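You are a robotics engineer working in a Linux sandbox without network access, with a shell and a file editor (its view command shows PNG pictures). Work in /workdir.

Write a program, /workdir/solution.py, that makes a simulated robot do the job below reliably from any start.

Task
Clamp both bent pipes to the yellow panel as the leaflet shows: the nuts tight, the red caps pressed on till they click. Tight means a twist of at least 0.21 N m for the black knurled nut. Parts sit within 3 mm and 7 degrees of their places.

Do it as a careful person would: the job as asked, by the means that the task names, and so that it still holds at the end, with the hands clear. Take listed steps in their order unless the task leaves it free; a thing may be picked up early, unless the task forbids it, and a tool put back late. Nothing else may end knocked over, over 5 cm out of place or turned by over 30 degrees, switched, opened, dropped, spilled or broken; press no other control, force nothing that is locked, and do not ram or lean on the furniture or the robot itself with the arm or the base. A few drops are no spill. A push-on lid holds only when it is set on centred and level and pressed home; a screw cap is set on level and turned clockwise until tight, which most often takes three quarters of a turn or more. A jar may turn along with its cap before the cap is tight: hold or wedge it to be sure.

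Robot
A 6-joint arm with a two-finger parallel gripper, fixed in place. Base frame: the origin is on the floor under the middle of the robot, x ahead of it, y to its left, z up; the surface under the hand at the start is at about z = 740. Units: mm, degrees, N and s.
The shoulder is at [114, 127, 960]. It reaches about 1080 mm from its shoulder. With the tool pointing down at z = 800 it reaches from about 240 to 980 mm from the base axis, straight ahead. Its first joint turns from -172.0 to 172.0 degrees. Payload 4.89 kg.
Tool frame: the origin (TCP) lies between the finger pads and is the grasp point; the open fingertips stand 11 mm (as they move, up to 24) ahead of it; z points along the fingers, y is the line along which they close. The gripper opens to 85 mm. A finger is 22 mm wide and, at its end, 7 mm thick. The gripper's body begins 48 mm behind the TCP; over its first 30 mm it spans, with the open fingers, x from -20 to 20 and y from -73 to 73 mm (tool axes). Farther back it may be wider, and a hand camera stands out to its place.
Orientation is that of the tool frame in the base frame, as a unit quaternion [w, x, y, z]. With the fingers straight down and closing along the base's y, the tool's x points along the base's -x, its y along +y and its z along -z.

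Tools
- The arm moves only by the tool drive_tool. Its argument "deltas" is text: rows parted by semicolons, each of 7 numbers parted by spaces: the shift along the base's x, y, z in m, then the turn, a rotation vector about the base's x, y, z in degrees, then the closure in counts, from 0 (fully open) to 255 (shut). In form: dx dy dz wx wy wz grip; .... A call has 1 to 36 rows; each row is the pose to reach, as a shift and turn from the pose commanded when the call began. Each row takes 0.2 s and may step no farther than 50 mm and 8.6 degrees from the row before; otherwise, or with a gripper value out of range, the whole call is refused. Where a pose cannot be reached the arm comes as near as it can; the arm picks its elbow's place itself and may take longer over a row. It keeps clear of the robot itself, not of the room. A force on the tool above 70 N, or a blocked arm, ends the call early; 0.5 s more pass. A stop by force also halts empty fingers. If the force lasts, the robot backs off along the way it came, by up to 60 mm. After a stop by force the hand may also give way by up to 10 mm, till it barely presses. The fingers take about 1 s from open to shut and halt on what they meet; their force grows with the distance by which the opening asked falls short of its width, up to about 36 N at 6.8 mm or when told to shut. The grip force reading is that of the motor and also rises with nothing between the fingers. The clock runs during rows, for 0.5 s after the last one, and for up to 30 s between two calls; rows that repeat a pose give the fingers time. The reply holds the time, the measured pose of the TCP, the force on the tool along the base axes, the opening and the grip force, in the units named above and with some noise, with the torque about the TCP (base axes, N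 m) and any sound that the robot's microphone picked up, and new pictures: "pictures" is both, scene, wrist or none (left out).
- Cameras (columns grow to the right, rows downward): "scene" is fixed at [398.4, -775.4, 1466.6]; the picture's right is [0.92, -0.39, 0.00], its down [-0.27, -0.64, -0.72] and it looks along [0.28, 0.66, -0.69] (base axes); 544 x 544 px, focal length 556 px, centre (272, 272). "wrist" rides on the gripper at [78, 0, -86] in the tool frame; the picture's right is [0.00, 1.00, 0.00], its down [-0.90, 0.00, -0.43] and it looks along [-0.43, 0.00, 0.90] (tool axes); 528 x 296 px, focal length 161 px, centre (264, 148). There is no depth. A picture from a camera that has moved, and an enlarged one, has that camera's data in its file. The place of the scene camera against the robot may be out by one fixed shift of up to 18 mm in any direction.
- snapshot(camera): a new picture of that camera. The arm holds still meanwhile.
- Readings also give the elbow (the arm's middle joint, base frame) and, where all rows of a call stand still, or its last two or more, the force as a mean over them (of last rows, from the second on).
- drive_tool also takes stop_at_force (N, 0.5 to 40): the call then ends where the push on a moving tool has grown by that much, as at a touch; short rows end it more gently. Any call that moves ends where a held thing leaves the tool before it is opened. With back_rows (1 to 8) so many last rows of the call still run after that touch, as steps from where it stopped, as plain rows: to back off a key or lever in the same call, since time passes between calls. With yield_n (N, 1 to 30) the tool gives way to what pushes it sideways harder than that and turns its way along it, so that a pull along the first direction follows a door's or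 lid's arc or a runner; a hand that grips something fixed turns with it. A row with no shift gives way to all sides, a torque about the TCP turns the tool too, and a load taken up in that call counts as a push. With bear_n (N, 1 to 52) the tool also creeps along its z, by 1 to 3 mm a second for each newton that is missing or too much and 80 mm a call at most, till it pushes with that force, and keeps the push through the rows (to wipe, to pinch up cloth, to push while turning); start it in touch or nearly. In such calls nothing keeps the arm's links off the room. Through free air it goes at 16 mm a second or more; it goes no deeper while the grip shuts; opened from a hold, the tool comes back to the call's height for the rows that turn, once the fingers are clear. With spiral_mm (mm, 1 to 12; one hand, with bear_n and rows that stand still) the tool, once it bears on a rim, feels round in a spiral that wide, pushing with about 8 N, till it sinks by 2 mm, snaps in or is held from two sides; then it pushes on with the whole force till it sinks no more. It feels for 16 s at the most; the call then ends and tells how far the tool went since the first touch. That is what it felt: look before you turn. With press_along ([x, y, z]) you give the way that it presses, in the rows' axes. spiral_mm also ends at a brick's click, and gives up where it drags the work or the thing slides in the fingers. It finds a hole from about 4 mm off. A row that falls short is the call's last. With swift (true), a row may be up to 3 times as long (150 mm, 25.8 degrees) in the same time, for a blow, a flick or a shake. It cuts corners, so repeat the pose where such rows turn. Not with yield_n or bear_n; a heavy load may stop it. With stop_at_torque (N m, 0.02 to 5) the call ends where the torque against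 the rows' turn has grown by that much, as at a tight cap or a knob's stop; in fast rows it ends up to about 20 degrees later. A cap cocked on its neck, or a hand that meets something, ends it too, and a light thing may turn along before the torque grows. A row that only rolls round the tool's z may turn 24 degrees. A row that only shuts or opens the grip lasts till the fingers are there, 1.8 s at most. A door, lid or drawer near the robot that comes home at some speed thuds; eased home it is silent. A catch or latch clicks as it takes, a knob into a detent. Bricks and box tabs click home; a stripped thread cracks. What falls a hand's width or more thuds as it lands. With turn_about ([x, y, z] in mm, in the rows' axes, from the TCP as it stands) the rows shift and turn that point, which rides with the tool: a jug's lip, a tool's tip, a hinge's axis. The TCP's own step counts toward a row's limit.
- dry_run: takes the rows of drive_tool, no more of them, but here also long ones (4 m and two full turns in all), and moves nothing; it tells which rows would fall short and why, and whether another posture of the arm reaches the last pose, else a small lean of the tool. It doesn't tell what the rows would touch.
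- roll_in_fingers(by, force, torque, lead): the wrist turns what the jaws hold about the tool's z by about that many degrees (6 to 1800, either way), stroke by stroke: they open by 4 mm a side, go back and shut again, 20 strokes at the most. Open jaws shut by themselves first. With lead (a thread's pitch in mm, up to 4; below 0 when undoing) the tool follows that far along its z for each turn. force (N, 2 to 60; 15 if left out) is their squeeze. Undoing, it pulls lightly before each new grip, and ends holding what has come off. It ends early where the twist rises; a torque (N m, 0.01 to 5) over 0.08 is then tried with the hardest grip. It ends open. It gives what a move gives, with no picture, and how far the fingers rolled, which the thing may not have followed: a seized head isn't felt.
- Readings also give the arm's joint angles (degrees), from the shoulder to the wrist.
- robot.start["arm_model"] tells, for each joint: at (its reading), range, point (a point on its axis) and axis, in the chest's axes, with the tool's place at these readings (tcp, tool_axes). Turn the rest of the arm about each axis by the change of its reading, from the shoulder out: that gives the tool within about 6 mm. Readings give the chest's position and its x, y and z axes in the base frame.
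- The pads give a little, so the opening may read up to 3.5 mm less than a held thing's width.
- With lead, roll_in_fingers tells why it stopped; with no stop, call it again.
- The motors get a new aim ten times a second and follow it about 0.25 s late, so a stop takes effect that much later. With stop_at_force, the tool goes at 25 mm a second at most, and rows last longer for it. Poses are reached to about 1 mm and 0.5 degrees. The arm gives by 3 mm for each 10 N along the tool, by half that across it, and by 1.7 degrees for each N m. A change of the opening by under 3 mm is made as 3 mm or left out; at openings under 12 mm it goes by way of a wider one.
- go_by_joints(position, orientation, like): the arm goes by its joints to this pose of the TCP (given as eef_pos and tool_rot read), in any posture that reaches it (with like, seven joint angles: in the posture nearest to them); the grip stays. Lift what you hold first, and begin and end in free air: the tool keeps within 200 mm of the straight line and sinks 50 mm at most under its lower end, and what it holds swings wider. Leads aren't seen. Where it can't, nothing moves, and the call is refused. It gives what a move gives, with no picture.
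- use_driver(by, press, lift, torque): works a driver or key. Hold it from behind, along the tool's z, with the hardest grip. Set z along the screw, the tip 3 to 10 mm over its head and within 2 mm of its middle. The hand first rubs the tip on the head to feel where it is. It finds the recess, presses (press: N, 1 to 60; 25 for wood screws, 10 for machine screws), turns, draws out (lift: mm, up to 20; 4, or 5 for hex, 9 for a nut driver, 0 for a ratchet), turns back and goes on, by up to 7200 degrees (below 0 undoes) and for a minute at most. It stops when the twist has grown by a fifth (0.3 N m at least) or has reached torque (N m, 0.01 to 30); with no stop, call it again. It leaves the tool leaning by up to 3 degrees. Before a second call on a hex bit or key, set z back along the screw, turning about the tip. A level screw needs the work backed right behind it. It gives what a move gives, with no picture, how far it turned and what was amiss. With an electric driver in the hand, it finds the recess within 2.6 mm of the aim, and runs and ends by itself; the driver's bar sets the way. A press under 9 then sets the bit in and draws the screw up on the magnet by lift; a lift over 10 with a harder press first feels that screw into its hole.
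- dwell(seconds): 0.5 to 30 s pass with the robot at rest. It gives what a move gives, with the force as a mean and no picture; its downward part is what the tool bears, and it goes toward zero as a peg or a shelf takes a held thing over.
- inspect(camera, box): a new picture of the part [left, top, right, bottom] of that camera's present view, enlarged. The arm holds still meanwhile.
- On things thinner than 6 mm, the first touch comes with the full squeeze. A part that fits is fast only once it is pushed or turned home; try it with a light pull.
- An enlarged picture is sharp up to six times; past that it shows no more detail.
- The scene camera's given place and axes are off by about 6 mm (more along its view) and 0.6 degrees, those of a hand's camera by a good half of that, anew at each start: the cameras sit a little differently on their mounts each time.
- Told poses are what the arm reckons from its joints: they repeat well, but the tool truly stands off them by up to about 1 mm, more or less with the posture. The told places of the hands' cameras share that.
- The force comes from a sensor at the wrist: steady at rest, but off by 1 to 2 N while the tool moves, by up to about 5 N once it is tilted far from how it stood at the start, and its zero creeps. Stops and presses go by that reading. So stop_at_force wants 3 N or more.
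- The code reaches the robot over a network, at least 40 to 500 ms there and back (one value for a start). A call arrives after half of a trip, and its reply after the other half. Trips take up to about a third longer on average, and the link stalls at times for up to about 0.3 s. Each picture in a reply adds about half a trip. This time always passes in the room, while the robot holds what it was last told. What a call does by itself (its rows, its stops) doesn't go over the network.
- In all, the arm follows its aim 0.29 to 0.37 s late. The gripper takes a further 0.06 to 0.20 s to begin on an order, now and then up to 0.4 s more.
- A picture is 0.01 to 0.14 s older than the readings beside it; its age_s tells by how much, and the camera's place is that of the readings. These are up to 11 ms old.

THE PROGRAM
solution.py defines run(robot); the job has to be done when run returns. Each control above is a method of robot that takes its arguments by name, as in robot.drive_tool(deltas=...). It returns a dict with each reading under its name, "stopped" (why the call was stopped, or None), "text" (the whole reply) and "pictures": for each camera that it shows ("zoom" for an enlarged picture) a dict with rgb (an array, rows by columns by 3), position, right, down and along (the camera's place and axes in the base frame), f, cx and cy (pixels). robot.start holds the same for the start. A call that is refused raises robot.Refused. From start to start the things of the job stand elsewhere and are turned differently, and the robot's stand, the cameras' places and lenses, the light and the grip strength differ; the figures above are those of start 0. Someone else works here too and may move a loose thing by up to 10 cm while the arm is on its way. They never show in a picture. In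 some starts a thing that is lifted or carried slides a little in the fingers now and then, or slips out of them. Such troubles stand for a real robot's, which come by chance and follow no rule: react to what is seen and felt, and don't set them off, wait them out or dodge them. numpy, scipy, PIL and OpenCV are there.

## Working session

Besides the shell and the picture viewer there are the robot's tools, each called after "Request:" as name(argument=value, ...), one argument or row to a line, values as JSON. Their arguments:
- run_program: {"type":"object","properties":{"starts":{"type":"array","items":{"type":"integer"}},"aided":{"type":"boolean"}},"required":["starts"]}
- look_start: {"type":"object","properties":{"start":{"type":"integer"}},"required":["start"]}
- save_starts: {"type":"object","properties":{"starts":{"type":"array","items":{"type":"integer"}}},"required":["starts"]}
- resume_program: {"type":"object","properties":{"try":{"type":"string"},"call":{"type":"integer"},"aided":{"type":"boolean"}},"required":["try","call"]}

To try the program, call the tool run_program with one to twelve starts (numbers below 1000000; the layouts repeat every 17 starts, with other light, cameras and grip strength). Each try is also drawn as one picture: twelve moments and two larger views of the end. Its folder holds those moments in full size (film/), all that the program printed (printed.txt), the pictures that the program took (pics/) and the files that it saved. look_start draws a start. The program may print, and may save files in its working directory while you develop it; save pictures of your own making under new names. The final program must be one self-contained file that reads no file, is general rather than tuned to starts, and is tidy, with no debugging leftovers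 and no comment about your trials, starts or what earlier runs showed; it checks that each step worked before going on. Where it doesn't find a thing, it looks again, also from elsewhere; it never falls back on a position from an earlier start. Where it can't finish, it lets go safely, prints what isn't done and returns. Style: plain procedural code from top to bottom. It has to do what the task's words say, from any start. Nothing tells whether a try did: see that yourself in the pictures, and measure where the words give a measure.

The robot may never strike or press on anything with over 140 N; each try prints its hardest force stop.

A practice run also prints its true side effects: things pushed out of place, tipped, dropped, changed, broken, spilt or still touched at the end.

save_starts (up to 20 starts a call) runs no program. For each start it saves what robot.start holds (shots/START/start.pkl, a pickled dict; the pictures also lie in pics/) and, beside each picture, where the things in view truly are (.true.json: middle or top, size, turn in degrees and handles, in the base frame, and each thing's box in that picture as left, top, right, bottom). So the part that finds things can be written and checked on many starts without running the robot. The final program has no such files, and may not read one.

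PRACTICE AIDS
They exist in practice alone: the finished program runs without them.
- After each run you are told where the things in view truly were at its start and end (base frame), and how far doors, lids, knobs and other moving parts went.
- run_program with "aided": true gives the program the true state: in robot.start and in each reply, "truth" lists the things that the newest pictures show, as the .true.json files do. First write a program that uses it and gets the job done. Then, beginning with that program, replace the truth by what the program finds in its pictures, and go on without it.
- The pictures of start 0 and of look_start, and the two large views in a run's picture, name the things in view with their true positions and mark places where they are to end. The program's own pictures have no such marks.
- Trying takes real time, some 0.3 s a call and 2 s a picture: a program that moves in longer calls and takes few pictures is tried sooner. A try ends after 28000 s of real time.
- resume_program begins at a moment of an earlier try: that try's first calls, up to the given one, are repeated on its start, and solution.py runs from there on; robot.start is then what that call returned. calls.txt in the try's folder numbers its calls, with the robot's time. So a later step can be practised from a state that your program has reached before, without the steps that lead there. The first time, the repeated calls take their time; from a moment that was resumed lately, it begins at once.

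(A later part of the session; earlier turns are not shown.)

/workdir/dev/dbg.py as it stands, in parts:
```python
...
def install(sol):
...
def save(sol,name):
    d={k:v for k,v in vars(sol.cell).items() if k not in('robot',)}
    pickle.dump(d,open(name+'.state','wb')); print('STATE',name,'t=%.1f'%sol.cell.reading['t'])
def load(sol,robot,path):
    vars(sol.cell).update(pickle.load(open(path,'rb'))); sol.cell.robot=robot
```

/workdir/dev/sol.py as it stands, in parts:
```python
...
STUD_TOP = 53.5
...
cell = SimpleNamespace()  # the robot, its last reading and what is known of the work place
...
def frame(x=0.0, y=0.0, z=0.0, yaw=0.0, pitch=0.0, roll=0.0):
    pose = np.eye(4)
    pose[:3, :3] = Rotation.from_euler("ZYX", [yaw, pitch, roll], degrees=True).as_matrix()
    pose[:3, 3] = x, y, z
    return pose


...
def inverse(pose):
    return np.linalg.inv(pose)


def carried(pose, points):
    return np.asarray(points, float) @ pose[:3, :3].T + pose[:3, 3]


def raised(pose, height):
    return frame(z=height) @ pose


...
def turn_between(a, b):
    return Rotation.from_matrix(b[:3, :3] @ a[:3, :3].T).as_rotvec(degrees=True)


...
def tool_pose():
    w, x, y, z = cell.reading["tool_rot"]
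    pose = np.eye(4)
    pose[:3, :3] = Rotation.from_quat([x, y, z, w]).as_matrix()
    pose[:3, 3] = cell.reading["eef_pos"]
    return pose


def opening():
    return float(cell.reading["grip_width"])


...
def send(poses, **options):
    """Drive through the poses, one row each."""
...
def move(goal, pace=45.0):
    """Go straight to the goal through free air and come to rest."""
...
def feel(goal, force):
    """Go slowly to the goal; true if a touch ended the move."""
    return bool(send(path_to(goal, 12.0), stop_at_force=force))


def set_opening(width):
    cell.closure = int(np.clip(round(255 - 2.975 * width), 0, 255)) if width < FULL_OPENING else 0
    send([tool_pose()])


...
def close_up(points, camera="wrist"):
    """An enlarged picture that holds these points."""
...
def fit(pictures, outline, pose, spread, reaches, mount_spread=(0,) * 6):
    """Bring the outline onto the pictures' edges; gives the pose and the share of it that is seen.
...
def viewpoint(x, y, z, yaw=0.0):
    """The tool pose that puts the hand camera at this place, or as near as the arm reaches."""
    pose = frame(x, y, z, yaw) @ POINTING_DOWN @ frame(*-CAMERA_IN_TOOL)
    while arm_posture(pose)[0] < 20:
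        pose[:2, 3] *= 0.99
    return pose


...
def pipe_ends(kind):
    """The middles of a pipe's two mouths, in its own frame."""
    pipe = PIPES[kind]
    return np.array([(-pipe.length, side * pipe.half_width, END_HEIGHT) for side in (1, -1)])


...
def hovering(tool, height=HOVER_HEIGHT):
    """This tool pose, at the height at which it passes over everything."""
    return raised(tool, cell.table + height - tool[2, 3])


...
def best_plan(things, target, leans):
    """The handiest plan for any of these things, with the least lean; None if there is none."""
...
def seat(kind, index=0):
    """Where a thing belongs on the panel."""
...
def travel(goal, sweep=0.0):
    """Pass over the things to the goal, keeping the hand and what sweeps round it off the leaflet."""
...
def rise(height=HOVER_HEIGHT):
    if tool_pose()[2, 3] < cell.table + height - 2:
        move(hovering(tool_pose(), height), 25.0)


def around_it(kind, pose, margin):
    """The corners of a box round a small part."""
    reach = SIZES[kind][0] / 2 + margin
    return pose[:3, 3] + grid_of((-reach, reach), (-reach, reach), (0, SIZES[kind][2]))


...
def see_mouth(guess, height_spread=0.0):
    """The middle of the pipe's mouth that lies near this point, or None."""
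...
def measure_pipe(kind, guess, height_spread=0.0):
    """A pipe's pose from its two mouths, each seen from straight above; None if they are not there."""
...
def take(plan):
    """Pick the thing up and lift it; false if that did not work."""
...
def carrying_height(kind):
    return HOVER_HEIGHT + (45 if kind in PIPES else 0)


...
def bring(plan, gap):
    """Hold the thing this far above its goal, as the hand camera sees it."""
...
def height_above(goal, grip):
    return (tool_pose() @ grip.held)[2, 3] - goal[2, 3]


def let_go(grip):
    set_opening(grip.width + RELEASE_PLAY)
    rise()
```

```bash
cd /workdir && cat > solution.py <<'E'
import sys,pickle; sys.path.insert(0,'/workdir/dev')
import sol,dbg
from sol import *
note=dbg.install(sol)
def run(robot):
    dbg.load(sol,robot,'/workdir/runs/014_start0/lower2.state')
    t=[x for x in cell.loose if x.kind=='outer'][0]; t.pose=measure_pipe('outer',t.pose)
    goal=t.pose@frame(-110,-95+15,0.5,90)
    pl=best_plan([x for x in cell.loose if x.kind=='upper'],goal,(0,)); print(pl.grip.width,take(pl),bring(pl,15))
    H=inverse(pl.grip.held); best=(9,0)
    for d in (-4,-3,-2,-1.5,-1,-.6,-.3,0,.3,.6,1,1.5,2,3,4):
        g=t.pose@frame(0,d,0)@inverse(t.pose)@pl.goal
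        move(raised(g,9)@H); feel(raised(g,-5)@H,3)
        r=inverse(t.pose)@tool_pose()@pl.grip.held
        note('d',d,r[1,3]+80,r[2,3],cell.reading['ft_force']); best=min(best,(r[2,3],d))
        move(raised(g,9)@H)
    g=t.pose@frame(0,best[1],0)@inverse(t.pose)@pl.goal
    move(raised(g,9)@H); feel(raised(g,-5)@H,3)
    for f in (3,6,10,15,20,25,3):
        send([tool_pose()]*5,bear_n=f); r=inverse(t.pose)@tool_pose()@pl.grip.held
        note('f',f,r[1,3]+80,r[2,3],cell.reading['ft_force'],cell.reading['ft_torque'])
    h=tool_pose()
    for k in range(1,6):
        send([raised(h,k*1.5)]*3); note('up',k*1.5,cell.reading['ft_force'])
    rise()
E
```

```text
(no output)
```

Request:
resume_program(
  try="014_start0",
  call=81,
)

```text
start 0: the program ran to its end; ended at 248 s after 76 calls; force stops 0; side effects: lset upper0 is still touched; picture: runs/023_start0/film.png
truly, at the start (base frame, mm): 
truly, at the end (base frame, mm): 
 141.1 mouth 1.00 [-0.83 -0.18  0.  ] [n001]
 143.6 mouth 1.00 [ 0.35 -0.    0.  ] [n002]
 147.8 look upper 0.84 1.00 [0.13 0.42] [n003]
 155.6 gripped 56.00 35.50 [0.3, 1.1, 3.0] 
 163.1 in hand upper 0.94 [-0.01 -0.01  0.22] [-0.11 -0.17  0.13] [n004]
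56.0 True True
 167.1 d -4 -4.55 6.59 [-0.3, 0.7, 0.6] 
 170.9 d -3 -3.42 5.89 [0.0, 1.2, 0.6] 
 174.8 d -2 -2.11 4.59 [0.6, 0.5, 1.0] 
 178.7 d -1.50 -1.13 3.59 [0.6, 0.6, 0.8] 
 182.6 d -1 -1.18 2.88 [0.0, 1.2, 0.6] 
 186.7 d -0.60 -0.06 -0.12 [0.3, 0.5, 0.7] 
 191.0 d -0.30 -0.20 0.48 [0.5, 1.2, 0.4] 
 195.1 d 0 0.13 -0.32 [0.4, 0.7, 0.5] 
 199.1 d 0.30 0.69 1.48 [0.4, 0.5, 0.5] 
 203.2 d 0.60 0.84 1.98 [0.4, 0.7, 1.1] 
 207.2 d 1 0.83 1.38 [0.0, 0.5, 1.5] 
 211.1 d 1.50 1.59 3.08 [0.8, 0.8, 1.3] 
 215.1 d 2 1.75 3.28 [0.9, 0.5, 1.2] 
 219.0 d 3 3.15 4.38 [0.4, 0.2, 1.4] 
 222.9 d 4 3.78 4.78 [1.0, 0.1, 1.1] 
 228.8 f 3 -0.01 -0.92 [-0.9, 1.1, 3.6] [-0.22, 0.0, -0.01] 
 230.4 f 6 -0.07 -0.92 [-1.9, 1.4, 6.0] [-0.22, -0.06, 0.01] 
 232.2 f 10 -0.02 -1.02 [-2.6, 1.7, 9.4] [-0.31, -0.07, -0.03] 
 233.9 f 15 -0.29 -0.92 [-0.2, 2.3, 16.3] [-0.23, -0.02, 0.01] 
 235.6 f 20 -0.24 -1.02 [1.2, 2.7, 16.5] [-0.3, 0.25, -0.01] 
 237.3 f 25 -0.25 -1.22 [-5.0, 3.0, 26.5] [-0.45, 0.22, -0.07] 
 239.0 f 3 0.19 -0.92 [1.9, 0.4, 2.3] [-0.17, 0.09, 0.01] 
 240.3 up 1.50 [0.7, 1.1, -0.6] 
 241.6 up 3.00 [0.5, 0.5, -0.7] 
 242.9 up 4.50 [0.5, 0.6, -0.6] 
 244.2 up 6.00 [0.2, 0.6, -0.3] 
 245.5 up 7.50 [0.7, 0.5, 0.2]
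```

```bash
cd /workdir && cat > solution.py <<'E'
import sys,pickle; sys.path.insert(0,'/workdir/dev')
import sol,dbg
from sol import *
note=dbg.install(sol)
def meas(kind):
    g=seat(kind); M=[]
    set_opening(85)
    for end in carried(g,pipe_ends(kind)):
        travel(viewpoint(end[0],end[1],cell.table+231)); sol.note=lambda *a,**k:0; M.append(see_mouth(end,4)-end); sol.note=note
    note('   MOUTHS',kind,*M)
def run(robot):
    dbg.load(sol,robot,'/workdir/runs/019_start0/plate2.state')
    for i in (2,0,1):
        pl=best_plan([x for x in cell.loose if x.kind=='nut'],seat('nut',i),(0,))
        take(pl); bring(pl,cell.panel[2,3]+STUD_TOP+6-pl.goal[2,3])
        hit=feel(raised(pl.goal,-4)@inverse(pl.grip.held),5)
        note('down',hit,height_above(pl.goal,pl.grip),cell.reading['ft_force'],cell.reading['ft_torque'])
        for k in range(5):
            cell.reading=r=robot.roll_in_fingers(by=1800,force=20,torque=0.3,lead=1.25)
            note('rolled',r['fingers rolled'],r['strokes'],r['stopped'],r.get('sound'),height_above(pl.goal,pl.grip))
            if r['stopped']: break
        cell.closure=int(255-2.975*opening()); rise(); set_opening(85)
        p=close_up(around_it('nut',pl.goal,25)); pose,sup=fit([p],plate_outline,seat('plate',i),(.5,.5,4,0,0,3),(4,3,2,1.5,1,.7))
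        note('plate',sup,(inverse(seat('plate',i))@pose)[:3,3],picture=(p,plate_outline,pose))
        pl.thing.pose=pl.goal; cell.fitted.append(pl.thing)
        meas('outer'); meas('inner'); dbg.save(sol,f'nut{i}')
E
```

```text
(no output)
```

Request:
resume_program(
  try="019_start0",
  call=245,
)

```text
start 0: the program ran to its end; ended at 876 s after 85 calls; force stops 0; side effects: none; picture: runs/024_start0/film.png
truly, at the start (base frame, mm): 
truly, at the end (base frame, mm): green clamp shell middle [754.0, 2.0, 763.0], turned -89.0 degrees; green clamp shell middle [755.0, 3.0, 784.0], turned -90.0 degrees; steel cover plate middle [754.0, -158.0, 790.0], turned 88.0 degrees; green clamp shell middle [755.0, -158.0, 763.0], turned -90.0 degrees; green clamp shell middle [754.0, -157.0, 784.0], turned 89.0 degrees; steel cover plate middle [838.0, -78.0, 786.0], turned -1.0 degrees; green clamp shell middle [838.0, -77.0, 763.0], turned 180.0 degrees; green clamp shell middle [838.0, -78.0, 781.0], turned 0.0 degrees; steel cover plate middle [755.0, 3.0, 790.0], turned 90.0 degrees; large bent pipe middle [762.0, -77.0, 799.0], turned -90.0 degrees; small bent pipe middle [761.0, -77.0, 799.0], turned -90.0 degrees; black knurled nut middle [755.0, 2.0, 802.0], turned -104.0 degrees; black knurled nut middle [837.0, -78.0, 799.0], turned 168.0 degrees; black knurled nut middle [754.0, -158.0, 803.0], turned 41.0 degrees; red pipe cap middle [606.0, -26.0, 749.0], turned 111.0 degrees; red pipe cap middle [537.0, -136.0, 749.0], turned -56.0 degrees
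 392.2 look nut 0.72 0.64 [ 1.22 -1.19] [n001]
 399.7 gripped 30.10 35.70 [-0.3, 0.5, 0.0] 
 407.4 in hand nut 0.65 [-0.61  0.29  0.46] [0.01 1.53 0.  ] [n002]
 410.3 down True 5.06 [0.3, 1.0, 1.2] [-0.16, -0.04, 0.02] 
 479.5 rolled 1050.00 7 None None 2.25 
 543.9 rolled 900.00 6 None None -1.35 
 580.4 rolled 226.00 4 the twist at the wrist rose to the torque asked for None -1.84 
 583.9 plate 0.65 [-0.31 -0.64 -1.51] [n003]
 589.2    MOUTHS outer [2.17 0.87 6.87] [2.72 1.11 6.92] 
 594.3    MOUTHS inner [2.36 0.67 4.91] [2.43 0.6  4.97] 
STATE nut2 t=594.3
 598.5 look nut 0.75 0.68 [-0.28 -1.39] [n004]
 605.6 gripped 29.70 35.80 [0.0, 0.8, 0.8] 
 613.0 in hand nut 0.68 [-1.12  0.48  0.53] [-0.02  1.27  0.  ] [n005]
 615.9 down True 5.19 [0.6, 1.0, 1.3] [-0.19, 0.05, 0.02] 
 681.5 rolled 1050.00 7 None None 1.77 
 708.4 rolled 140.00 3 the twist at the wrist rose to the torque asked for None 0.88 
 711.6 plate 0.46 [-0.17 -0.49  0.26] [n006]
 719.1    MOUTHS outer [1.15 0.48 5.76] [2.24 0.45 5.05] 
 724.2    MOUTHS inner [2.19 0.48 5.41] [2.54 0.67 5.19] 
STATE nut0 t=724.2
 728.5 look nut 0.72 0.73 [ 1.63 -1.33] [n007]
 735.7 gripped 29.70 35.30 [0.4, 0.3, 0.7] 
 742.4 in hand nut 0.68 [-0.55 -0.07 -0.24] [ 0.01  0.79 -0.  ] [n008]
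 745.3 down True 5.85 [0.1, 0.7, 0.3] [-0.09, -0.01, 0.02] 
 812.2 rolled 860.00 8 None None 3.15 
 862.0 rolled 207.00 5 the twist at the wrist rose to the torque asked for None 2.85 
 865.2 plate 0.56 [-0.23  0.96  1.41] [n009]
 871.1    MOUTHS outer [ 0.33 -0.29  4.61] [ 1.52 -0.55  3.49] 
 876.2    MOUTHS inner [1.55 0.   5.08] [2.   0.1  3.91] 
STATE nut1 t=876.2
```

```bash
cd /workdir && head -14 runs/024_start0/printed.txt
```

```text
 392.2 look nut 0.72 0.64 [ 1.22 -1.19] [n001]
 399.7 gripped 30.10 35.70 [-0.3, 0.5, 0.0] 
 407.4 in hand nut 0.65 [-0.61  0.29  0.46] [0.01 1.53 0.  ] [n002]
 410.3 down True 5.06 [0.3, 1.0, 1.2] [-0.16, -0.04, 0.02] 
 479.5 rolled 1050.00 7 None None 2.25 
 543.9 rolled 900.00 6 None None -1.35 
 580.4 rolled 226.00 4 the twist at the wrist rose to the torque asked for None -1.84 
 583.9 plate 0.65 [-0.31 -0.64 -1.51] [n003]
 589.2    MOUTHS outer [2.17 0.87 6.87] [2.72 1.11 6.92] 
 594.3    MOUTHS inner [2.36 0.67 4.91] [2.43 0.6  4.97] 
STATE nut2 t=594.3
 598.5 look nut 0.75 0.68 [-0.28 -1.39] [n004]
 605.6 gripped 29.70 35.80 [0.0, 0.8, 0.8] 
 613.0 in hand nut 0.68 [-1.12  0.48  0.53] [-0.02  1.27  0.  ] [n005]
```

```bash
cd /workdir && grep -E " (164\.[78]) s" runs/019_start0/calls.txt; cat > solution.py <<'E'
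import sys,pickle; sys.path.insert(0,'/workdir/dev')
import sol,dbg
from sol import *
note=dbg.install(sol)
def rel(a,b):
    d=inverse(a)@b; return d[:3,3],turn_between(np.eye(4),d)
def meas(kind):
    g=seat(kind); M=[]
    set_opening(85)
    for end in carried(g,pipe_ends(kind)):
        travel(viewpoint(end[0],end[1],cell.table+231)); sol.note=lambda *a,**k:0; M.append(see_mouth(end,4)-end); sol.note=note
    note('   MOUTHS',kind,*M)
def run(robot):
    dbg.load(sol,robot,'/workdir/runs/014_start0/lower2.state')
    for kind in ('outer','inner'):
        t=[x for x in cell.loose if x.kind==kind][0]
        t.pose=measure_pipe(kind,t.pose)
        pl=best_plan([t],seat(kind),(0,8,16,24,32))
        take(pl); held=pl.grip.held.copy(); T=pl.goal@inverse(held)
        travel(hovering(raised(T,22),carrying_height(kind)),220); move(raised(T,22),20)
        move(raised(T,10)); note('air',*rel(frame(*T[:3,3]),frame(*tool_pose()[:3,3])),cell.reading['ft_force'])
        feel(raised(T,-4),5); note('down',tool_pose()[:3,3]-T[:3,3],turn_between(T,tool_pose()),cell.reading['ft_force'])
        for r,z in ((2.5,1),(2.5,0),(2,-1),(1.5,-1.5),(0.8,-1.5)):
            for a in (0,90,180,270):
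                send([frame(r*np.cos(np.radians(a)),r*np.sin(np.radians(a)),z)@T]*2)
                note('w',r,z,a,tool_pose()[:3,3]-T[:3,3],cell.reading['ft_force'],cell.reading['ft_torque'][2])
        send([frame(z=-1)@T]*2); note('end',tool_pose()[:3,3]-T[:3,3],turn_between(T,tool_pose()),cell.reading['ft_force'])
        let_go(pl.grip); meas(kind)
        t.pose=pl.goal; cell.fitted.append(t); dbg.save(sol,kind)
    meas('outer')
E
```

```text
97 164.7 s drive_tool
98 164.8 s snapshot
```

Request:
resume_program(
  try="014_start0",
  call=81,
)

```text
start 0: the program ran to its end; ended at 269 s after 98 calls; force stops 0; side effects: none; picture: runs/025_start0/film.png
truly, at the start (base frame, mm): 
truly, at the end (base frame, mm): 
1] 0.02 
 181.7 w 1.50 -1.50 0 [ 0.34 -1.39 -2.8 ] [-2.6, 1.5, 13.0] -0.03 
 182.8 w 1.50 -1.50 90 [ 0.64 -0.19 -2.7 ] [-0.9, -3.2, 10.5] -0.17 
 183.9 w 1.50 -1.50 180 [-1.06  0.51 -1.7 ] [1.8, -2.2, 8.5] -0.22 
 185.0 w 1.50 -1.50 270 [-1.06  0.21 -1.7 ] [-0.4, 0.9, 10.9] -0.19 
 186.1 w 0.80 -1.50 0 [ 0.44  0.11 -0.8 ] [-4.5, 2.4, 12.9] -0.18 
 187.2 w 0.80 -1.50 90 [ 0.34  0.11 -1.1 ] [-2.1, 1.7, 12.7] -0.16 
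 188.3 w 0.80 -1.50 180 [ 0.14  0.01 -1.2 ] [0.2, -0.4, 12.0] -0.12 
 189.4 w 0.80 -1.50 270 [ 0.34 -0.09 -0.9 ] [-0.9, 3.1, 13.4] -0.05 
 190.6 end [ 0.24 -0.19 -0.9 ] [ 0.3  -0.13 -0.19] [0.9, 2.2, 14.6] 
 200.0    MOUTHS outer [0.44 1.43 7.47] [5.21 1.64 7.68] 
STATE outer t=200.0
 202.2 mouth 1.00 [ 0.43 -0.32  0.  ] [n004]
 204.2 mouth 1.00 [-0.17 -0.29  0.  ] [n005]
 207.7 mouth 1.00 [ 0.26 -0.09  0.  ] [n006]
 215.4 gripped 14.70 35.20 [0.1, 0.8, 0.5] 
 226.8 air [ 0.07  0.4  10.6 ] [0. 0. 0.] [0.2, 0.4, -1.8] 
 228.3 down [ 0.07 -0.7   0.4 ] [ 0.37 -0.05 -0.16] [0.4, 1.2, -1.0] 
 229.4 w 2.50 1 0 [2.47 0.3  1.9 ] [-0.5, 0.6, 0.5] 0.04 
 230.6 w 2.50 1 90 [0.27 2.2  2.9 ] [1.2, -0.5, 4.7] -0.04 
 231.7 w 2.50 1 180 [-2.43  0.8   0.4 ] [1.5, 1.7, 4.1] 0.05 
 232.8 w 2.50 1 270 [-0.63 -2.4   1.1 ] [-0.8, 2.0, 4.0] 0.14 
 233.9 w 2.50 0 0 [ 2.57 -0.9   0.  ] [-1.0, -0.6, 5.6] 0.03 
 235.0 w 2.50 0 90 [0.87 1.5  2.  ] [1.8, -2.7, 8.4] -0.12 
 236.1 w 2.50 0 180 [-1.23  1.4   1.7 ] [2.5, 1.8, 10.5] 0.01 
 237.2 w 2.50 0 270 [-1.33 -2.3  -1.7 ] [1.0, 1.0, 8.1] -0.03 
 238.3 w 2 -1 0 [ 0.47 -1.7  -0.5 ] [-2.6, -2.7, 10.2] 0.11 
 239.4 w 2 -1 90 [0.77 1.1  1.1 ] [-1.1, -4.0, 14.6] 0.13 
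 240.5 w 2 -1 180 [-0.03  1.1   0.5 ] [1.6, -1.1, 16.2] 0.00 
 241.6 w 2 -1 270 [0.17 0.2  0.  ] [0.9, 4.4, 18.6] 0.01 
 242.7 w 1.50 -1.50 0 [ 0.17 -0.6  -0.5 ] [-2.8, 2.4, 21.8] 0.04 
 243.8 w 1.50 -1.50 90 [ 0.17 -0.5  -0.8 ] [-3.8, -2.3, 23.5] 0.04 
 244.9 w 1.50 -1.50 180 [-0.53 -0.6  -1.5 ] [-0.1, -3.6, 21.6] -0.04 
 246.0 w 1.50 -1.50 270 [-0.33 -0.6  -1.5 ] [0.0, -0.1, 23.4] -0.08 
 247.1 w 0.80 -1.50 0 [ 0.27 -0.4  -1.2 ] [-2.5, -2.0, 24.7] -0.04 
 248.2 w 0.80 -1.50 90 [-0.03 -0.2  -1.5 ] [-2.4, -5.3, 23.1] 0.02 
 249.3 w 0.80 -1.50 180 [-0.63  0.7  -2.7 ] [-0.9, -2.7, 22.1] 0.02 
 250.4 w 0.80 -1.50 270 [-0.13  0.7  -2.3 ] [-0.4, -0.2, 19.8] 0.01 
 251.5 end [-0.03  0.6  -2.  ] [ 0.21  0.14 -0.01] [0.9, 1.9, 17.6] 
 263.1    MOUTHS inner [-5.19  0.84  1.11] [-1.5   1.15  1.35] 
STATE inner t=263.1
 268.6    MOUTHS outer [0.14 1.23 7.38] [5.26 1.53 7.37]
```

```bash
cd /workdir && head -30 runs/025_start0/printed.txt
```

```text
 141.1 mouth 1.00 [-0.83 -0.18  0.  ] [n001]
 143.6 mouth 1.00 [ 0.33 -0.06  0.  ] [n002]
 146.9 mouth 1.00 [ 0.17 -0.09  0.  ] [n003]
 154.3 gripped 15.00 35.80 [0.6, -0.1, -0.1] 
 165.9 air [ 0.14  0.41 10.5 ] [0. 0. 0.] [0.3, 1.3, -3.1] 
 167.4 down [0.04 0.01 2.5 ] [-0.7  -0.42  0.07] [-0.1, 0.4, 0.2] 
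 168.5 w 2.50 1 0 [2.84 0.21 2.1 ] [-0.1, 0.6, -0.1] -0.09 
 169.6 w 2.50 1 90 [0.44 1.71 2.2 ] [1.5, -0.7, 4.4] -0.07 
 170.7 w 2.50 1 180 [-2.26  1.11  1.8 ] [2.3, 1.7, 6.7] 0.09 
 171.8 w 2.50 1 270 [ 0.04 -2.89  0.7 ] [-0.3, 2.1, 6.4] 0.05 
 172.9 w 2.50 0 0 [ 1.84 -0.29 -1.  ] [-1.1, -0.2, 2.9] -0.11 
 174.0 w 2.50 0 90 [1.04 1.71 1.6 ] [0.2, -2.7, 6.6] -0.18 
 175.1 w 2.50 0 180 [-1.96  0.51  1.1 ] [3.6, -0.1, 7.8] 0.03 
 176.2 w 2.50 0 270 [-1.36 -1.09 -0.1 ] [-1.3, 3.0, 8.2] -0.07 
 177.3 w 2 -1 0 [ 2.04 -1.19 -1.8 ] [-2.1, 1.3, 6.1] -0.02 
 178.4 w 2 -1 90 [1.34 0.31 0.8 ] [2.0, -2.9, 9.2] -0.14 
 179.5 w 2 -1 180 [-0.56  0.81  0.5 ] [2.9, -1.4, 12.5] -0.03 
 180.6 w 2 -1 270 [-1.06  0.21  0.  ] [-0.7, 5.0, 15.1] 0.02 
 181.7 w 1.50 -1.50 0 [ 0.34 -1.39 -2.8 ] [-2.6, 1.5, 13.0] -0.03 
 182.8 w 1.50 -1.50 90 [ 0.64 -0.19 -2.7 ] [-0.9, -3.2, 10.5] -0.17 
 183.9 w 1.50 -1.50 180 [-1.06  0.51 -1.7 ] [1.8, -2.2, 8.5] -0.22 
 185.0 w 1.50 -1.50 270 [-1.06  0.21 -1.7 ] [-0.4, 0.9, 10.9] -0.19 
 186.1 w 0.80 -1.50 0 [ 0.44  0.11 -0.8 ] [-4.5, 2.4, 12.9] -0.18 
 187.2 w 0.80 -1.50 90 [ 0.34  0.11 -1.1 ] [-2.1, 1.7, 12.7] -0.16 
 188.3 w 0.80 -1.50 180 [ 0.14  0.01 -1.2 ] [0.2, -0.4, 12.0] -0.12 
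 189.4 w 0.80 -1.50 270 [ 0.34 -0.09 -0.9 ] [-0.9, 3.1, 13.4] -0.05 
 190.6 end [ 0.24 -0.19 -0.9 ] [ 0.3  -0.13 -0.19] [0.9, 2.2, 14.6] 
 200.0    MOUTHS outer [0.44 1.43 7.47] [5.21 1.64 7.68] 
STATE outer t=200.0
 202.2 mouth 1.00 [ 0.43 -0.32  0.  ] [n004]
```

```bash
cd /workdir && ls && wc -l src/*.py && cat src/a_base.py src/b_panel.py
```

```text
dev
pics
runs
shots
solution.py
src
start0
  385 src/a_base.py
   89 src/b_panel.py
  286 src/c_find.py
  130 src/d_plan.py
  147 src/e_hand.py
 1037 total
"""Clamp two bent pipes to the yellow panel, in the order of the leaflet.

Lower clamp halves, pipes, upper halves, cover plates, nuts, caps. Parts are found
with the hand camera, measured again in the fingers, set down by feel and checked.
Lengths are in mm, angles in degrees; poses are 4 x 4 matrices in the base frame.
"""
from types import SimpleNamespace

import cv2
import numpy as np
from scipy.spatial.transform import Rotation

NOMINAL_TABLE = 740.0
TABLE_EXTENT = ((-250.0, 380.0), (-610.0, 610.0))  # the part that is searched, from the panel's middle
LEAFLET_SIZE = (420.0, 320.0)
LEAFLET_SLOPE = 65.0

# The panel. Its frame lies in the middle of its top, x towards the pipes' bow.
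PANEL_SIZE = (220.0, 270.0, 12.0)
STUDS = [(-13.0, 80.0, 90.0), (-13.0, -80.0, 90.0), (70.3, 0.0, 0.0)]  # x, y, turn of the clamp
STUD_TOP = 53.5
CHANNEL_SIZE = (58.0, 37.4, 7.5)
CHANNEL_FLOOR = 3.0

# The parts. Each one's frame lies in the middle of its underside as it is to be fitted.
HALF_SIZE = (56.0, 30.0, 17.3)
PLATE_SIZE = (56.0, 36.0, 10.0)
NUT_SIZE = (30.0, 30.0, 14.0)
CAP_SIZE = (19.4, 19.4, 17.0)
SIZES = {"lower": HALF_SIZE, "upper": HALF_SIZE, "plate": PLATE_SIZE, "nut": NUT_SIZE, "cap": CAP_SIZE}
ROUND = ("nut", "cap")
GROOVE_OFFSET = 15.0
TUBE_RADIUS = 7.5
HALF_GAP = 1.0
PLATE_SHEET = 3.0
CAP_DEPTH = 14.0

# The pipes. Their frames lie on the tube's axis in the middle of the bow, x away from the ends.
PIPES = {"inner": SimpleNamespace(half_width=65.0, corner=30.0, length=126.0),
         "outer": SimpleNamespace(half_width=95.0, corner=60.0, length=183.0)}
END_HEIGHT = 60.5
END_BEND = 22.0

# The hand.
FULL_OPENING = 85.0
CAMERA_IN_TOOL = np.array([77.5, 0.0, -86.6])
ABOVE_FINGERS = [114, 2, 414, 170]  # the part of the hand camera's picture that the fingers leave free
POINTING_DOWN = np.diag([-1.0, 1.0, -1.0, 1.0])
FINGER_PLAY = 12.0  # how much wider than a thing the fingers come down
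RELEASE_PLAY = 8.0
HOVER_HEIGHT = 145.0
# How far the fingertips stay above a part's underside, taken across and along; and above a pipe's axis.
TIP_HEIGHTS = {"lower": (7.0, 5.0), "upper": (9.0, 4.0), "plate": (2.0, 2.0), "nut": (4.5, 4.5), "cap": (5.0, 5.0)}
PIPE_TIPS = {"inner": 30.0, "outer": 26.0}

cell = SimpleNamespace()  # the robot, its last reading and what is known of the work place


class Failed(Exception):
    """A step that could not be done."""


# ---------------------------------------------------------------- poses

def frame(x=0.0, y=0.0, z=0.0, yaw=0.0, pitch=0.0, roll=0.0):
    pose = np.eye(4)
    pose[:3, :3] = Rotation.from_euler("ZYX", [yaw, pitch, roll], degrees=True).as_matrix()
    pose[:3, 3] = x, y, z
    return pose


def nudges(steps):
    """Poses from rows of a shift and a rotation vector."""
    steps = np.asarray(steps, float)
    poses = np.tile(np.eye(4), steps.shape[:-1] + (1, 1))
    poses[..., :3, :3] = Rotation.from_rotvec(steps[..., 3:], degrees=True).as_matrix()
    poses[..., :3, 3] = steps[..., :3]
    return poses


def inverse(pose):
    return np.linalg.inv(pose)


def carried(pose, points):
    return np.asarray(points, float) @ pose[:3, :3].T + pose[:3, 3]


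def raised(pose, height):
    return frame(z=height) @ pose


def yaw_of(pose):
    return np.degrees(np.arctan2(-pose[0, 1], pose[1, 1]))


def tilt_of(pose):
    return np.degrees(np.arccos(min(1.0, abs(pose[2, 2]))))


def wrapped(angle, period=360.0):
    return (angle + period / 2) % period - period / 2


def apart(a, b):
    """The level distance between two poses."""
    return float(np.hypot(*(a[:2, 3] - b[:2, 3])))


def turn_between(a, b):
    return Rotation.from_matrix(b[:3, :3] @ a[:3, :3].T).as_rotvec(degrees=True)


# ---------------------------------------------------------------- the arm

def tool_pose():
    w, x, y, z = cell.reading["tool_rot"]
    pose = np.eye(4)
    pose[:3, :3] = Rotation.from_quat([x, y, z, w]).as_matrix()
    pose[:3, 3] = cell.reading["eef_pos"]
    return pose


def opening():
    return float(cell.reading["grip_width"])


def tip_length(width):
    """How far the fingertips stand ahead of the TCP; they swing on parallel links."""
    link = 57.15
    return 24.1 - link + np.sqrt(link ** 2 - (width / 2 - 5.7) ** 2)


def arm_posture(pose):
    """For a tool pose: the reach that is left, and the angle of the last joint."""
    points, axes, tcp = (np.array(cell.start["arm_model"][key]) for key in ("point", "axis", "tcp"))
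    sideways, hand_axis = axes[1], axes[6]
    in_plane = lambda v: np.linalg.norm(v - sideways * (v @ sideways))
    full_reach = in_plane(points[3] - points[1]) + in_plane(points[4] - points[3])
    hand_length = (tcp - points[5]) @ hand_axis
    wrist_link = np.linalg.norm(tcp - hand_length * hand_axis - points[5])
    offset = (points[5] - points[0]) @ sideways

    wrist = pose[:3, 3] - hand_length * pose[:3, 2] - points[0] - cell.start["chest position"]
    swing = np.arctan2(wrist[1], wrist[0]) - np.arcsin(min(1.0, offset / np.hypot(*wrist[:2])))
    normal = np.array([-np.sin(swing), np.cos(swing), 0.0])
    outward = np.cross(pose[:3, 2], normal)
    outward /= np.linalg.norm(outward)
    stretch = np.linalg.norm(wrist - offset * normal - wrist_link * outward)
    roll = np.degrees(np.arctan2(outward @ pose[:3, 1], -outward @ pose[:3, 0]))
    return full_reach - stretch, roll


def within_reach(pose):
    spare, roll = arm_posture(pose)
    return spare > 12 and abs(roll) < 165


def send(poses, **options):
    """Drive through the poses, one row each."""
    here = tool_pose()
    rows = []
    for pose in poses:
        numbers = [*((pose[:3, 3] - here[:3, 3]) / 1000), *turn_between(here, pose)]
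        rows.append(" ".join(f"{n:.5f}" for n in numbers) + f" {cell.closure}")
    cell.reading = cell.robot.drive_tool(deltas="; ".join(rows), **options)
    return cell.reading["stopped"]


def path_to(goal, pace):
    """Rows to the goal, eased in and out; the wrist turns the way that its joint allows."""
    here = tool_pose()
    yaw = wrapped(yaw_of(goal) - yaw_of(here))
    yaw += 360 * round((arm_posture(here)[1] - arm_posture(goal)[1] - yaw) / 360)
    lean = turn_between(here, frame(yaw=-yaw) @ goal)
    shift = goal[:3, 3] - here[:3, 3]
    length = max(np.linalg.norm(shift) / pace, np.hypot(yaw, np.linalg.norm(lean)) / 8.0)
    count = int(np.ceil(length)) + 1
    steps = np.ones(count)
    steps[[0, -1]] = 0.5
    poses = []
    for share in np.cumsum(steps) / steps.sum():
        pose = frame(yaw=share * yaw) @ nudges([0, 0, 0, *(share * lean)]) @ here
        pose[:3, 3] = here[:3, 3] + share * shift
        poses.append(pose)
    return poses


def move(goal, pace=45.0):
    """Go straight to the goal through free air and come to rest."""
    for _ in range(4):
        poses = path_to(goal, pace)
        stopped = send(poses[:20] if len(poses) > 21 else poses + [goal])
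        if stopped and "left the tool" not in stopped:
            raise Failed(f"the arm was stopped on its way: {stopped}")
        here = tool_pose()
        if np.linalg.norm(here[:3, 3] - goal[:3, 3]) < 1.5 and np.linalg.norm(turn_between(here, goal)) < 1.0:
            return
    raise Failed("the arm does not reach its goal")


def feel(goal, force):
    """Go slowly to the goal; true if a touch ended the move."""
    return bool(send(path_to(goal, 12.0), stop_at_force=force))


def set_opening(width):
    cell.closure = int(np.clip(round(255 - 2.975 * width), 0, 255)) if width < FULL_OPENING else 0
    send([tool_pose()])


# ---------------------------------------------------------------- pictures

def as_picture(data, camera):
    told = np.eye(4)
    u, _, vt = np.linalg.svd(np.stack([data["right"], data["down"], data["along"]], axis=1))
    told[:3, :3] = u @ vt
    told[:3, 3] = data["position"]
    image = cv2.GaussianBlur(np.asarray(data["rgb"], np.float32), (0, 0), 0.8)
    return SimpleNamespace(image=image, told=told, camera=camera, f=data["f"],
                           centre=np.array([data["cx"], data["cy"]]), tool=tool_pose(), opening=opening())


def camera_pose(picture):
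    return picture.told @ cell.mounts[picture.camera]


def snapshot(camera="wrist"):
    return as_picture(cell.robot.snapshot(camera=camera)["pictures"][camera], camera)


def close_up(points, camera="wrist"):
    """An enlarged picture that holds these points."""
    whole = as_picture(cell.start["pictures"][camera], camera)
    if camera == "wrist":
        whole.told = tool_pose() @ cell.camera_in_tool
    size = np.array(whole.image.shape[1::-1])
    pixels = project(whole, points)
    low, high = np.clip(pixels.min(0), 0, size), np.clip(pixels.max(0), 0, size)
    extent = size * np.clip(((high - low) / size).max(), 1 / 6, 1)
    corner = np.clip((low + high - extent) / 2, 0, size - extent)
    box = [int(round(v)) for v in (*corner, *(corner + extent))]
    return as_picture(cell.robot.inspect(camera=camera, box=box)["pictures"]["zoom"], camera)


def project(picture, points):
    seen = carried(inverse(camera_pose(picture)), points)
    return picture.centre + picture.f * seen[..., :2] / np.maximum(seen[..., 2:], 1e-3)


def unproject(picture, pixels, height):
    """Where the rays through these pixels meet a level plane."""
    pose = camera_pose(picture)
    flat = (np.asarray(pixels, float) - picture.centre) / picture.f
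    rays = flat @ pose[:3, :2].T + pose[:3, 2]
    return pose[:3, 3] + rays * (height - pose[2, 3]) / np.minimum(rays[..., 2:], -0.05)


def sample(image, pixels, interpolation=cv2.INTER_LINEAR):
    """The image's values at a two-dimensional array of pixels."""
    spots = np.clip(pixels - 0.5, -1e4, 1e4).astype(np.float32)
    return cv2.remap(image, spots, None, interpolation, borderMode=cv2.BORDER_REPLICATE)


def hand_boxes(width):
    """The hand as boxes (low corner, high corner) in the tool frame."""
    tip, pad = tip_length(width), width / 2
    boxes = [((-38, -45, -240), (38, 45, -48)), ((30, -25, -150), (105, 25, -68))]
    for low, high in [((-11, pad, tip - 38), (11, pad + 7.5, tip)),
                      ((-8, pad + 7, tip - 38), (8, pad + 14, tip - 17)),
                      ((-14, pad, tip - 55), (14, pad + 28, tip - 36)),
                      ((-20, 0, -80), (20, 62 + 0.13 * width, tip - 52))]:
        boxes += [(low, high), ((low[0], -high[1], low[2]), (high[0], -low[1], high[2]))]
    return np.array(boxes, float)


def in_view(picture, points):
    """Which points lie in the picture and are not hidden by the fingers."""
    points = np.asarray(points, float)
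    pixels = project(picture, points)
    visible = np.all((pixels > 2) & (pixels < np.array(picture.image.shape[1::-1]) - 2), axis=-1)
    to_tool = inverse(picture.tool)
    eye = carried(to_tool, camera_pose(picture)[:3, 3])
    rays = carried(to_tool, points) - eye + 1e-6
    for low, high in hand_boxes(picture.opening)[2 if picture.camera == "wrist" else 0:]:
        first, second = (low - 0.7 - eye) / rays, (high + 0.7 - eye) / rays
        enter, leave = np.minimum(first, second).max(-1), np.maximum(first, second).min(-1)
        visible &= ~((enter < leave) & (enter < 1) & (leave > 0))
    return visible


# ---------------------------------------------------------------- fitting outlines to edges
# An outline is an array of rows: a point on an edge of the thing, and the edge's direction there.

def line(start, end, count, margin=0.08):
    start, end = np.array(start, float), np.array(end, float)
    shares = np.linspace(margin, 1 - margin, count)[:, None]
    direction = (end - start) / np.linalg.norm(end - start)
    return np.hstack([start + (end - start) * shares, np.tile(direction, (count, 1))])


def ring(radius, height, count=24, x=0.0, y=0.0):
    angle = np.linspace(0, 2 * np.pi, count, endpoint=False)
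    cos, sin, zero = np.cos(angle), np.sin(angle), np.zeros(count)
    return np.stack([x + radius * cos, y + radius * sin, zero + height, -sin, cos, zero], axis=1)


def rectangle(length, width, height, count):
    corners = [(x * length / 2, y * width / 2, height) for x, y in ((1, 1), (-1, 1), (-1, -1), (1, -1))]
    return np.vstack([line(corners[i - 1], corners[i], count) for i in range(4)])


def visible_outline(picture, outline, pose):
    edges = outline(carried(inverse(pose), camera_pose(picture)[:3, 3]))
    return edges[in_view(picture, carried(pose, edges[:, :3]))]


def find_edges(picture, edges, pose, reach):
    """Seek the picture's edge across each point of the outline.

    Gives the planes through the camera that hold the edges found (normals, in the
    camera's axes), which were found, and the size of a pixel there."""
    points = carried(pose, edges[:, :3])
    pixels = project(picture, points)
    along = project(picture, points + 0.1 * edges[:, 3:] @ pose[:3, :3].T) - pixels
    along /= np.linalg.norm(along, axis=1, keepdims=True) + 1e-9
    across = along[:, ::-1] * [1, -1]
    pixel_size = np.median(carried(inverse(camera_pose(picture)), points)[:, 2]) / picture.f
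    span = max(2.0, reach / pixel_size)
    offsets = np.arange(-span - 1, span + 1.01, 0.5)
    spots = pixels[:, None] + offsets[:, None] * across[:, None]
    profile = sum(sample(picture.image, spots + k * along[:, None], cv2.INTER_CUBIC) for k in (-3, -1.5, 0, 1.5, 3)) / 5
    slope = np.linalg.norm(profile[:, 2:] - profile[:, :-2], axis=2)
    before, peak, after = slope[:, :-2], slope[:, 1:-1], slope[:, 2:]
    offsets = offsets[2:-2]
    merit = np.sqrt(peak) * (peak >= np.maximum(before, after)) * np.exp(-0.5 * (offsets / span) ** 2)
    best = np.arange(len(edges)), merit.argmax(1)
    bend = np.minimum(before[best] - 2 * peak[best] + after[best], -1e-6)
    shift = offsets[best[1]] + 0.25 * np.clip((before[best] - after[best]) / bend, -1, 1)
    level = np.linalg.norm(profile[best[0], best[1] + 2], axis=1)
    found = merit[best] ** 2 > 1.5 + 0.012 * level
    rays = np.c_[(pixels + shift[:, None] * across - picture.centre) / picture.f, np.ones(len(edges))]
    normals = np.cross(rays, np.c_[along, np.zeros(len(edges))])
    return normals / (np.linalg.norm(normals, axis=1, keepdims=True) + 1e-9), found, pixel_size


def fit(pictures, outline, pose, spread, reaches, mount_spread=(0,) * 6):
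    """Bring the outline onto the pictures' edges; gives the pose and the share of it that is seen.

    The spreads say how far the pose may be off along and about its own axes, and the same for
    the camera on its mount, which is then corrected as well."""
    camera = pictures[0].camera
    spread = np.array([*spread, *mount_spread], float)
    total = np.zeros(12)
    support = 0.0
    for reach in reaches:
        matches, count = [], 0
        for picture in pictures:
            edges = visible_outline(picture, outline, pose)
            count += len(edges)
            if len(edges):
                normals, found, pixel_size = find_edges(picture, edges, pose, reach)
                matches.append((picture, edges[found, :3], normals[found], pixel_size))
        if count < 8:
            return pose, 0.0
        for _ in range(3):
            stiffness, pull, agreeing = np.eye(12), -total, 0
            for picture, points, normals, pixel_size in matches:
                relative = inverse(camera_pose(picture)) @ pose
                seen = carried(relative, points)
                misses = (seen * normals).sum(1)
                own = normals @ relative[:3, :3]
                rates = spread * np.hstack([own, np.radians(np.cross(points, own)),
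                                            -normals, -np.radians(np.cross(seen, normals))])
                tolerance = max(0.35 * reach, 0.6 * pixel_size)
                weights = 1 / (1 + (misses / tolerance) ** 2) ** 2 / tolerance ** 2
                stiffness += rates.T @ (rates * weights[:, None])
                pull = pull - rates.T @ (misses * weights)
                agreeing += np.sum(np.abs(misses) < max(0.25, 0.7 * pixel_size))
            step = np.linalg.solve(stiffness, pull)
            total += step
            pose = pose @ nudges((step * spread)[:6])
            cell.mounts[camera] = cell.mounts[camera] @ nudges((step * spread)[6:])
            support = agreeing / count
    return pose, support


# ---------------------------------------------------------------- the panel and the cameras

def panel_outline(eye):
    return rectangle(*PANEL_SIZE[:2], 0.0, 40)


def spot_panel(picture, height):
    """The rough pose of the panel: a warm rectangle of its size. None if there is none."""
    red, _, blue = picture.image.transpose(2, 0, 1)
    warmth = (red - blue) / (red + blue + 10)
    best, least = None, 0.25
    for threshold in np.arange(-0.06, 0.3, 0.04):
        mask = ((warmth > threshold) & (red > 70)).astype(np.uint8)
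        mask = cv2.morphologyEx(mask, cv2.MORPH_OPEN, np.ones((5, 5)))
        for contour in cv2.findContours(mask, cv2.RETR_LIST, cv2.CHAIN_APPROX_NONE)[0]:
            if len(contour) < 100:
                continue
            rim = unproject(picture, contour[:, 0] + 0.5, height)[:, :2].astype(np.float32)
            (x, y), (length, width), yaw = cv2.minAreaRect(rim)
            if length > width:
                length, width, yaw = width, length, yaw + 90
            misfit = (abs(length / PANEL_SIZE[0] - 1) + abs(width / PANEL_SIZE[1] - 1)
                      + 0.5 - 0.5 * cv2.contourArea(rim) / (length * width + 1))
            if misfit < least:
                best, least = frame(x, y, height, wrapped(yaw, 180)), misfit
    return best


def viewpoint(x, y, z, yaw=0.0):
    """The tool pose that puts the hand camera at this place, or as near as the arm reaches."""
    pose = frame(x, y, z, yaw) @ POINTING_DOWN @ frame(*-CAMERA_IN_TOOL)
    while arm_posture(pose)[0] < 20:
        pose[:2, 3] *= 0.99
    return pose


def find_panel():
    """The panel's pose from above, before the hand camera is calibrated."""
    start = cell.start
    height = NOMINAL_TABLE + PANEL_SIZE[2]
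    guesses = [spot_panel(as_picture(start["pictures"][camera], camera), height) for camera in ("scene", "wrist")]
    spots = [guess[:2, 3] for guess in guesses if guess is not None] + [(760, y) for y in (-100, 150, -350)]
    for x, y in spots:
        move(viewpoint(x - 20, y, height + 330))
        picture = snapshot()
        guess = spot_panel(picture, height)
        if guess is not None:
            pose, support = fit([picture], panel_outline, guess, (20, 20, 30, 2, 2, 10), (14, 10, 6, 4, 3))
            if support > 0.6:
                return frame(*pose[:3, 3], yaw_of(pose)), picture
    raise Failed("the yellow panel is not in sight")


def calibrate():
    """Measure the panel from several sides and by touch, and with it how the cameras sit."""
    panel, picture = find_panel()
    pictures = [picture]
    for x, y, z, yaw in [(-50, 105, 210, 0), (30, -40, 230, 85), (-50, -105, 210, 0), (40, 60, 240, -100), (-60, 40, 180, -40)]:
        move(viewpoint(*carried(panel, (x, y, z)), yaw_of(panel) + yaw))
        pictures.append(snapshot())
    free_mount = (8, 8, 8, 0.8, 0.8, 0.8)
    panel, support = fit(pictures, panel_outline, panel, (20, 20, 20, 0, 0, 5), (25, 18, 12, 8, 5, 3, 2), free_mount)
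    if support < 0.6:
        raise Failed("the pictures of the panel do not agree")

    set_opening(20)
    contact = panel @ frame(-45, 0, tip_length(20)) @ POINTING_DOWN
    move(raised(contact, 22))
    if not feel(raised(contact, -20), 4):
        raise Failed("the panel is not where it is seen")
    touched = tool_pose()[2, 3] - tip_length(opening())
    move(raised(contact, 100))
    set_opening(FULL_OPENING)
    upward = camera_pose(picture)[2, :3] * (touched - panel[2, 3])
    cell.mounts["wrist"] = cell.mounts["wrist"] @ frame(*upward)
    panel[2, 3] = touched
    cell.panel, support = fit(pictures, panel_outline, panel, (2, 2, 0, 0, 0, 1), (4, 3, 2, 2), free_mount)
    cell.table = touched - PANEL_SIZE[2]


def begin(robot):
    cell.robot = robot
    cell.start = cell.reading = robot.start
    cell.fitted = []
    cell.closure = 0
    cell.mounts = {"wrist": np.eye(4), "scene": np.eye(4)}
    cell.camera_in_tool = inverse(tool_pose()) @ as_picture(robot.start["pictures"]["wrist"], "wrist").told
```

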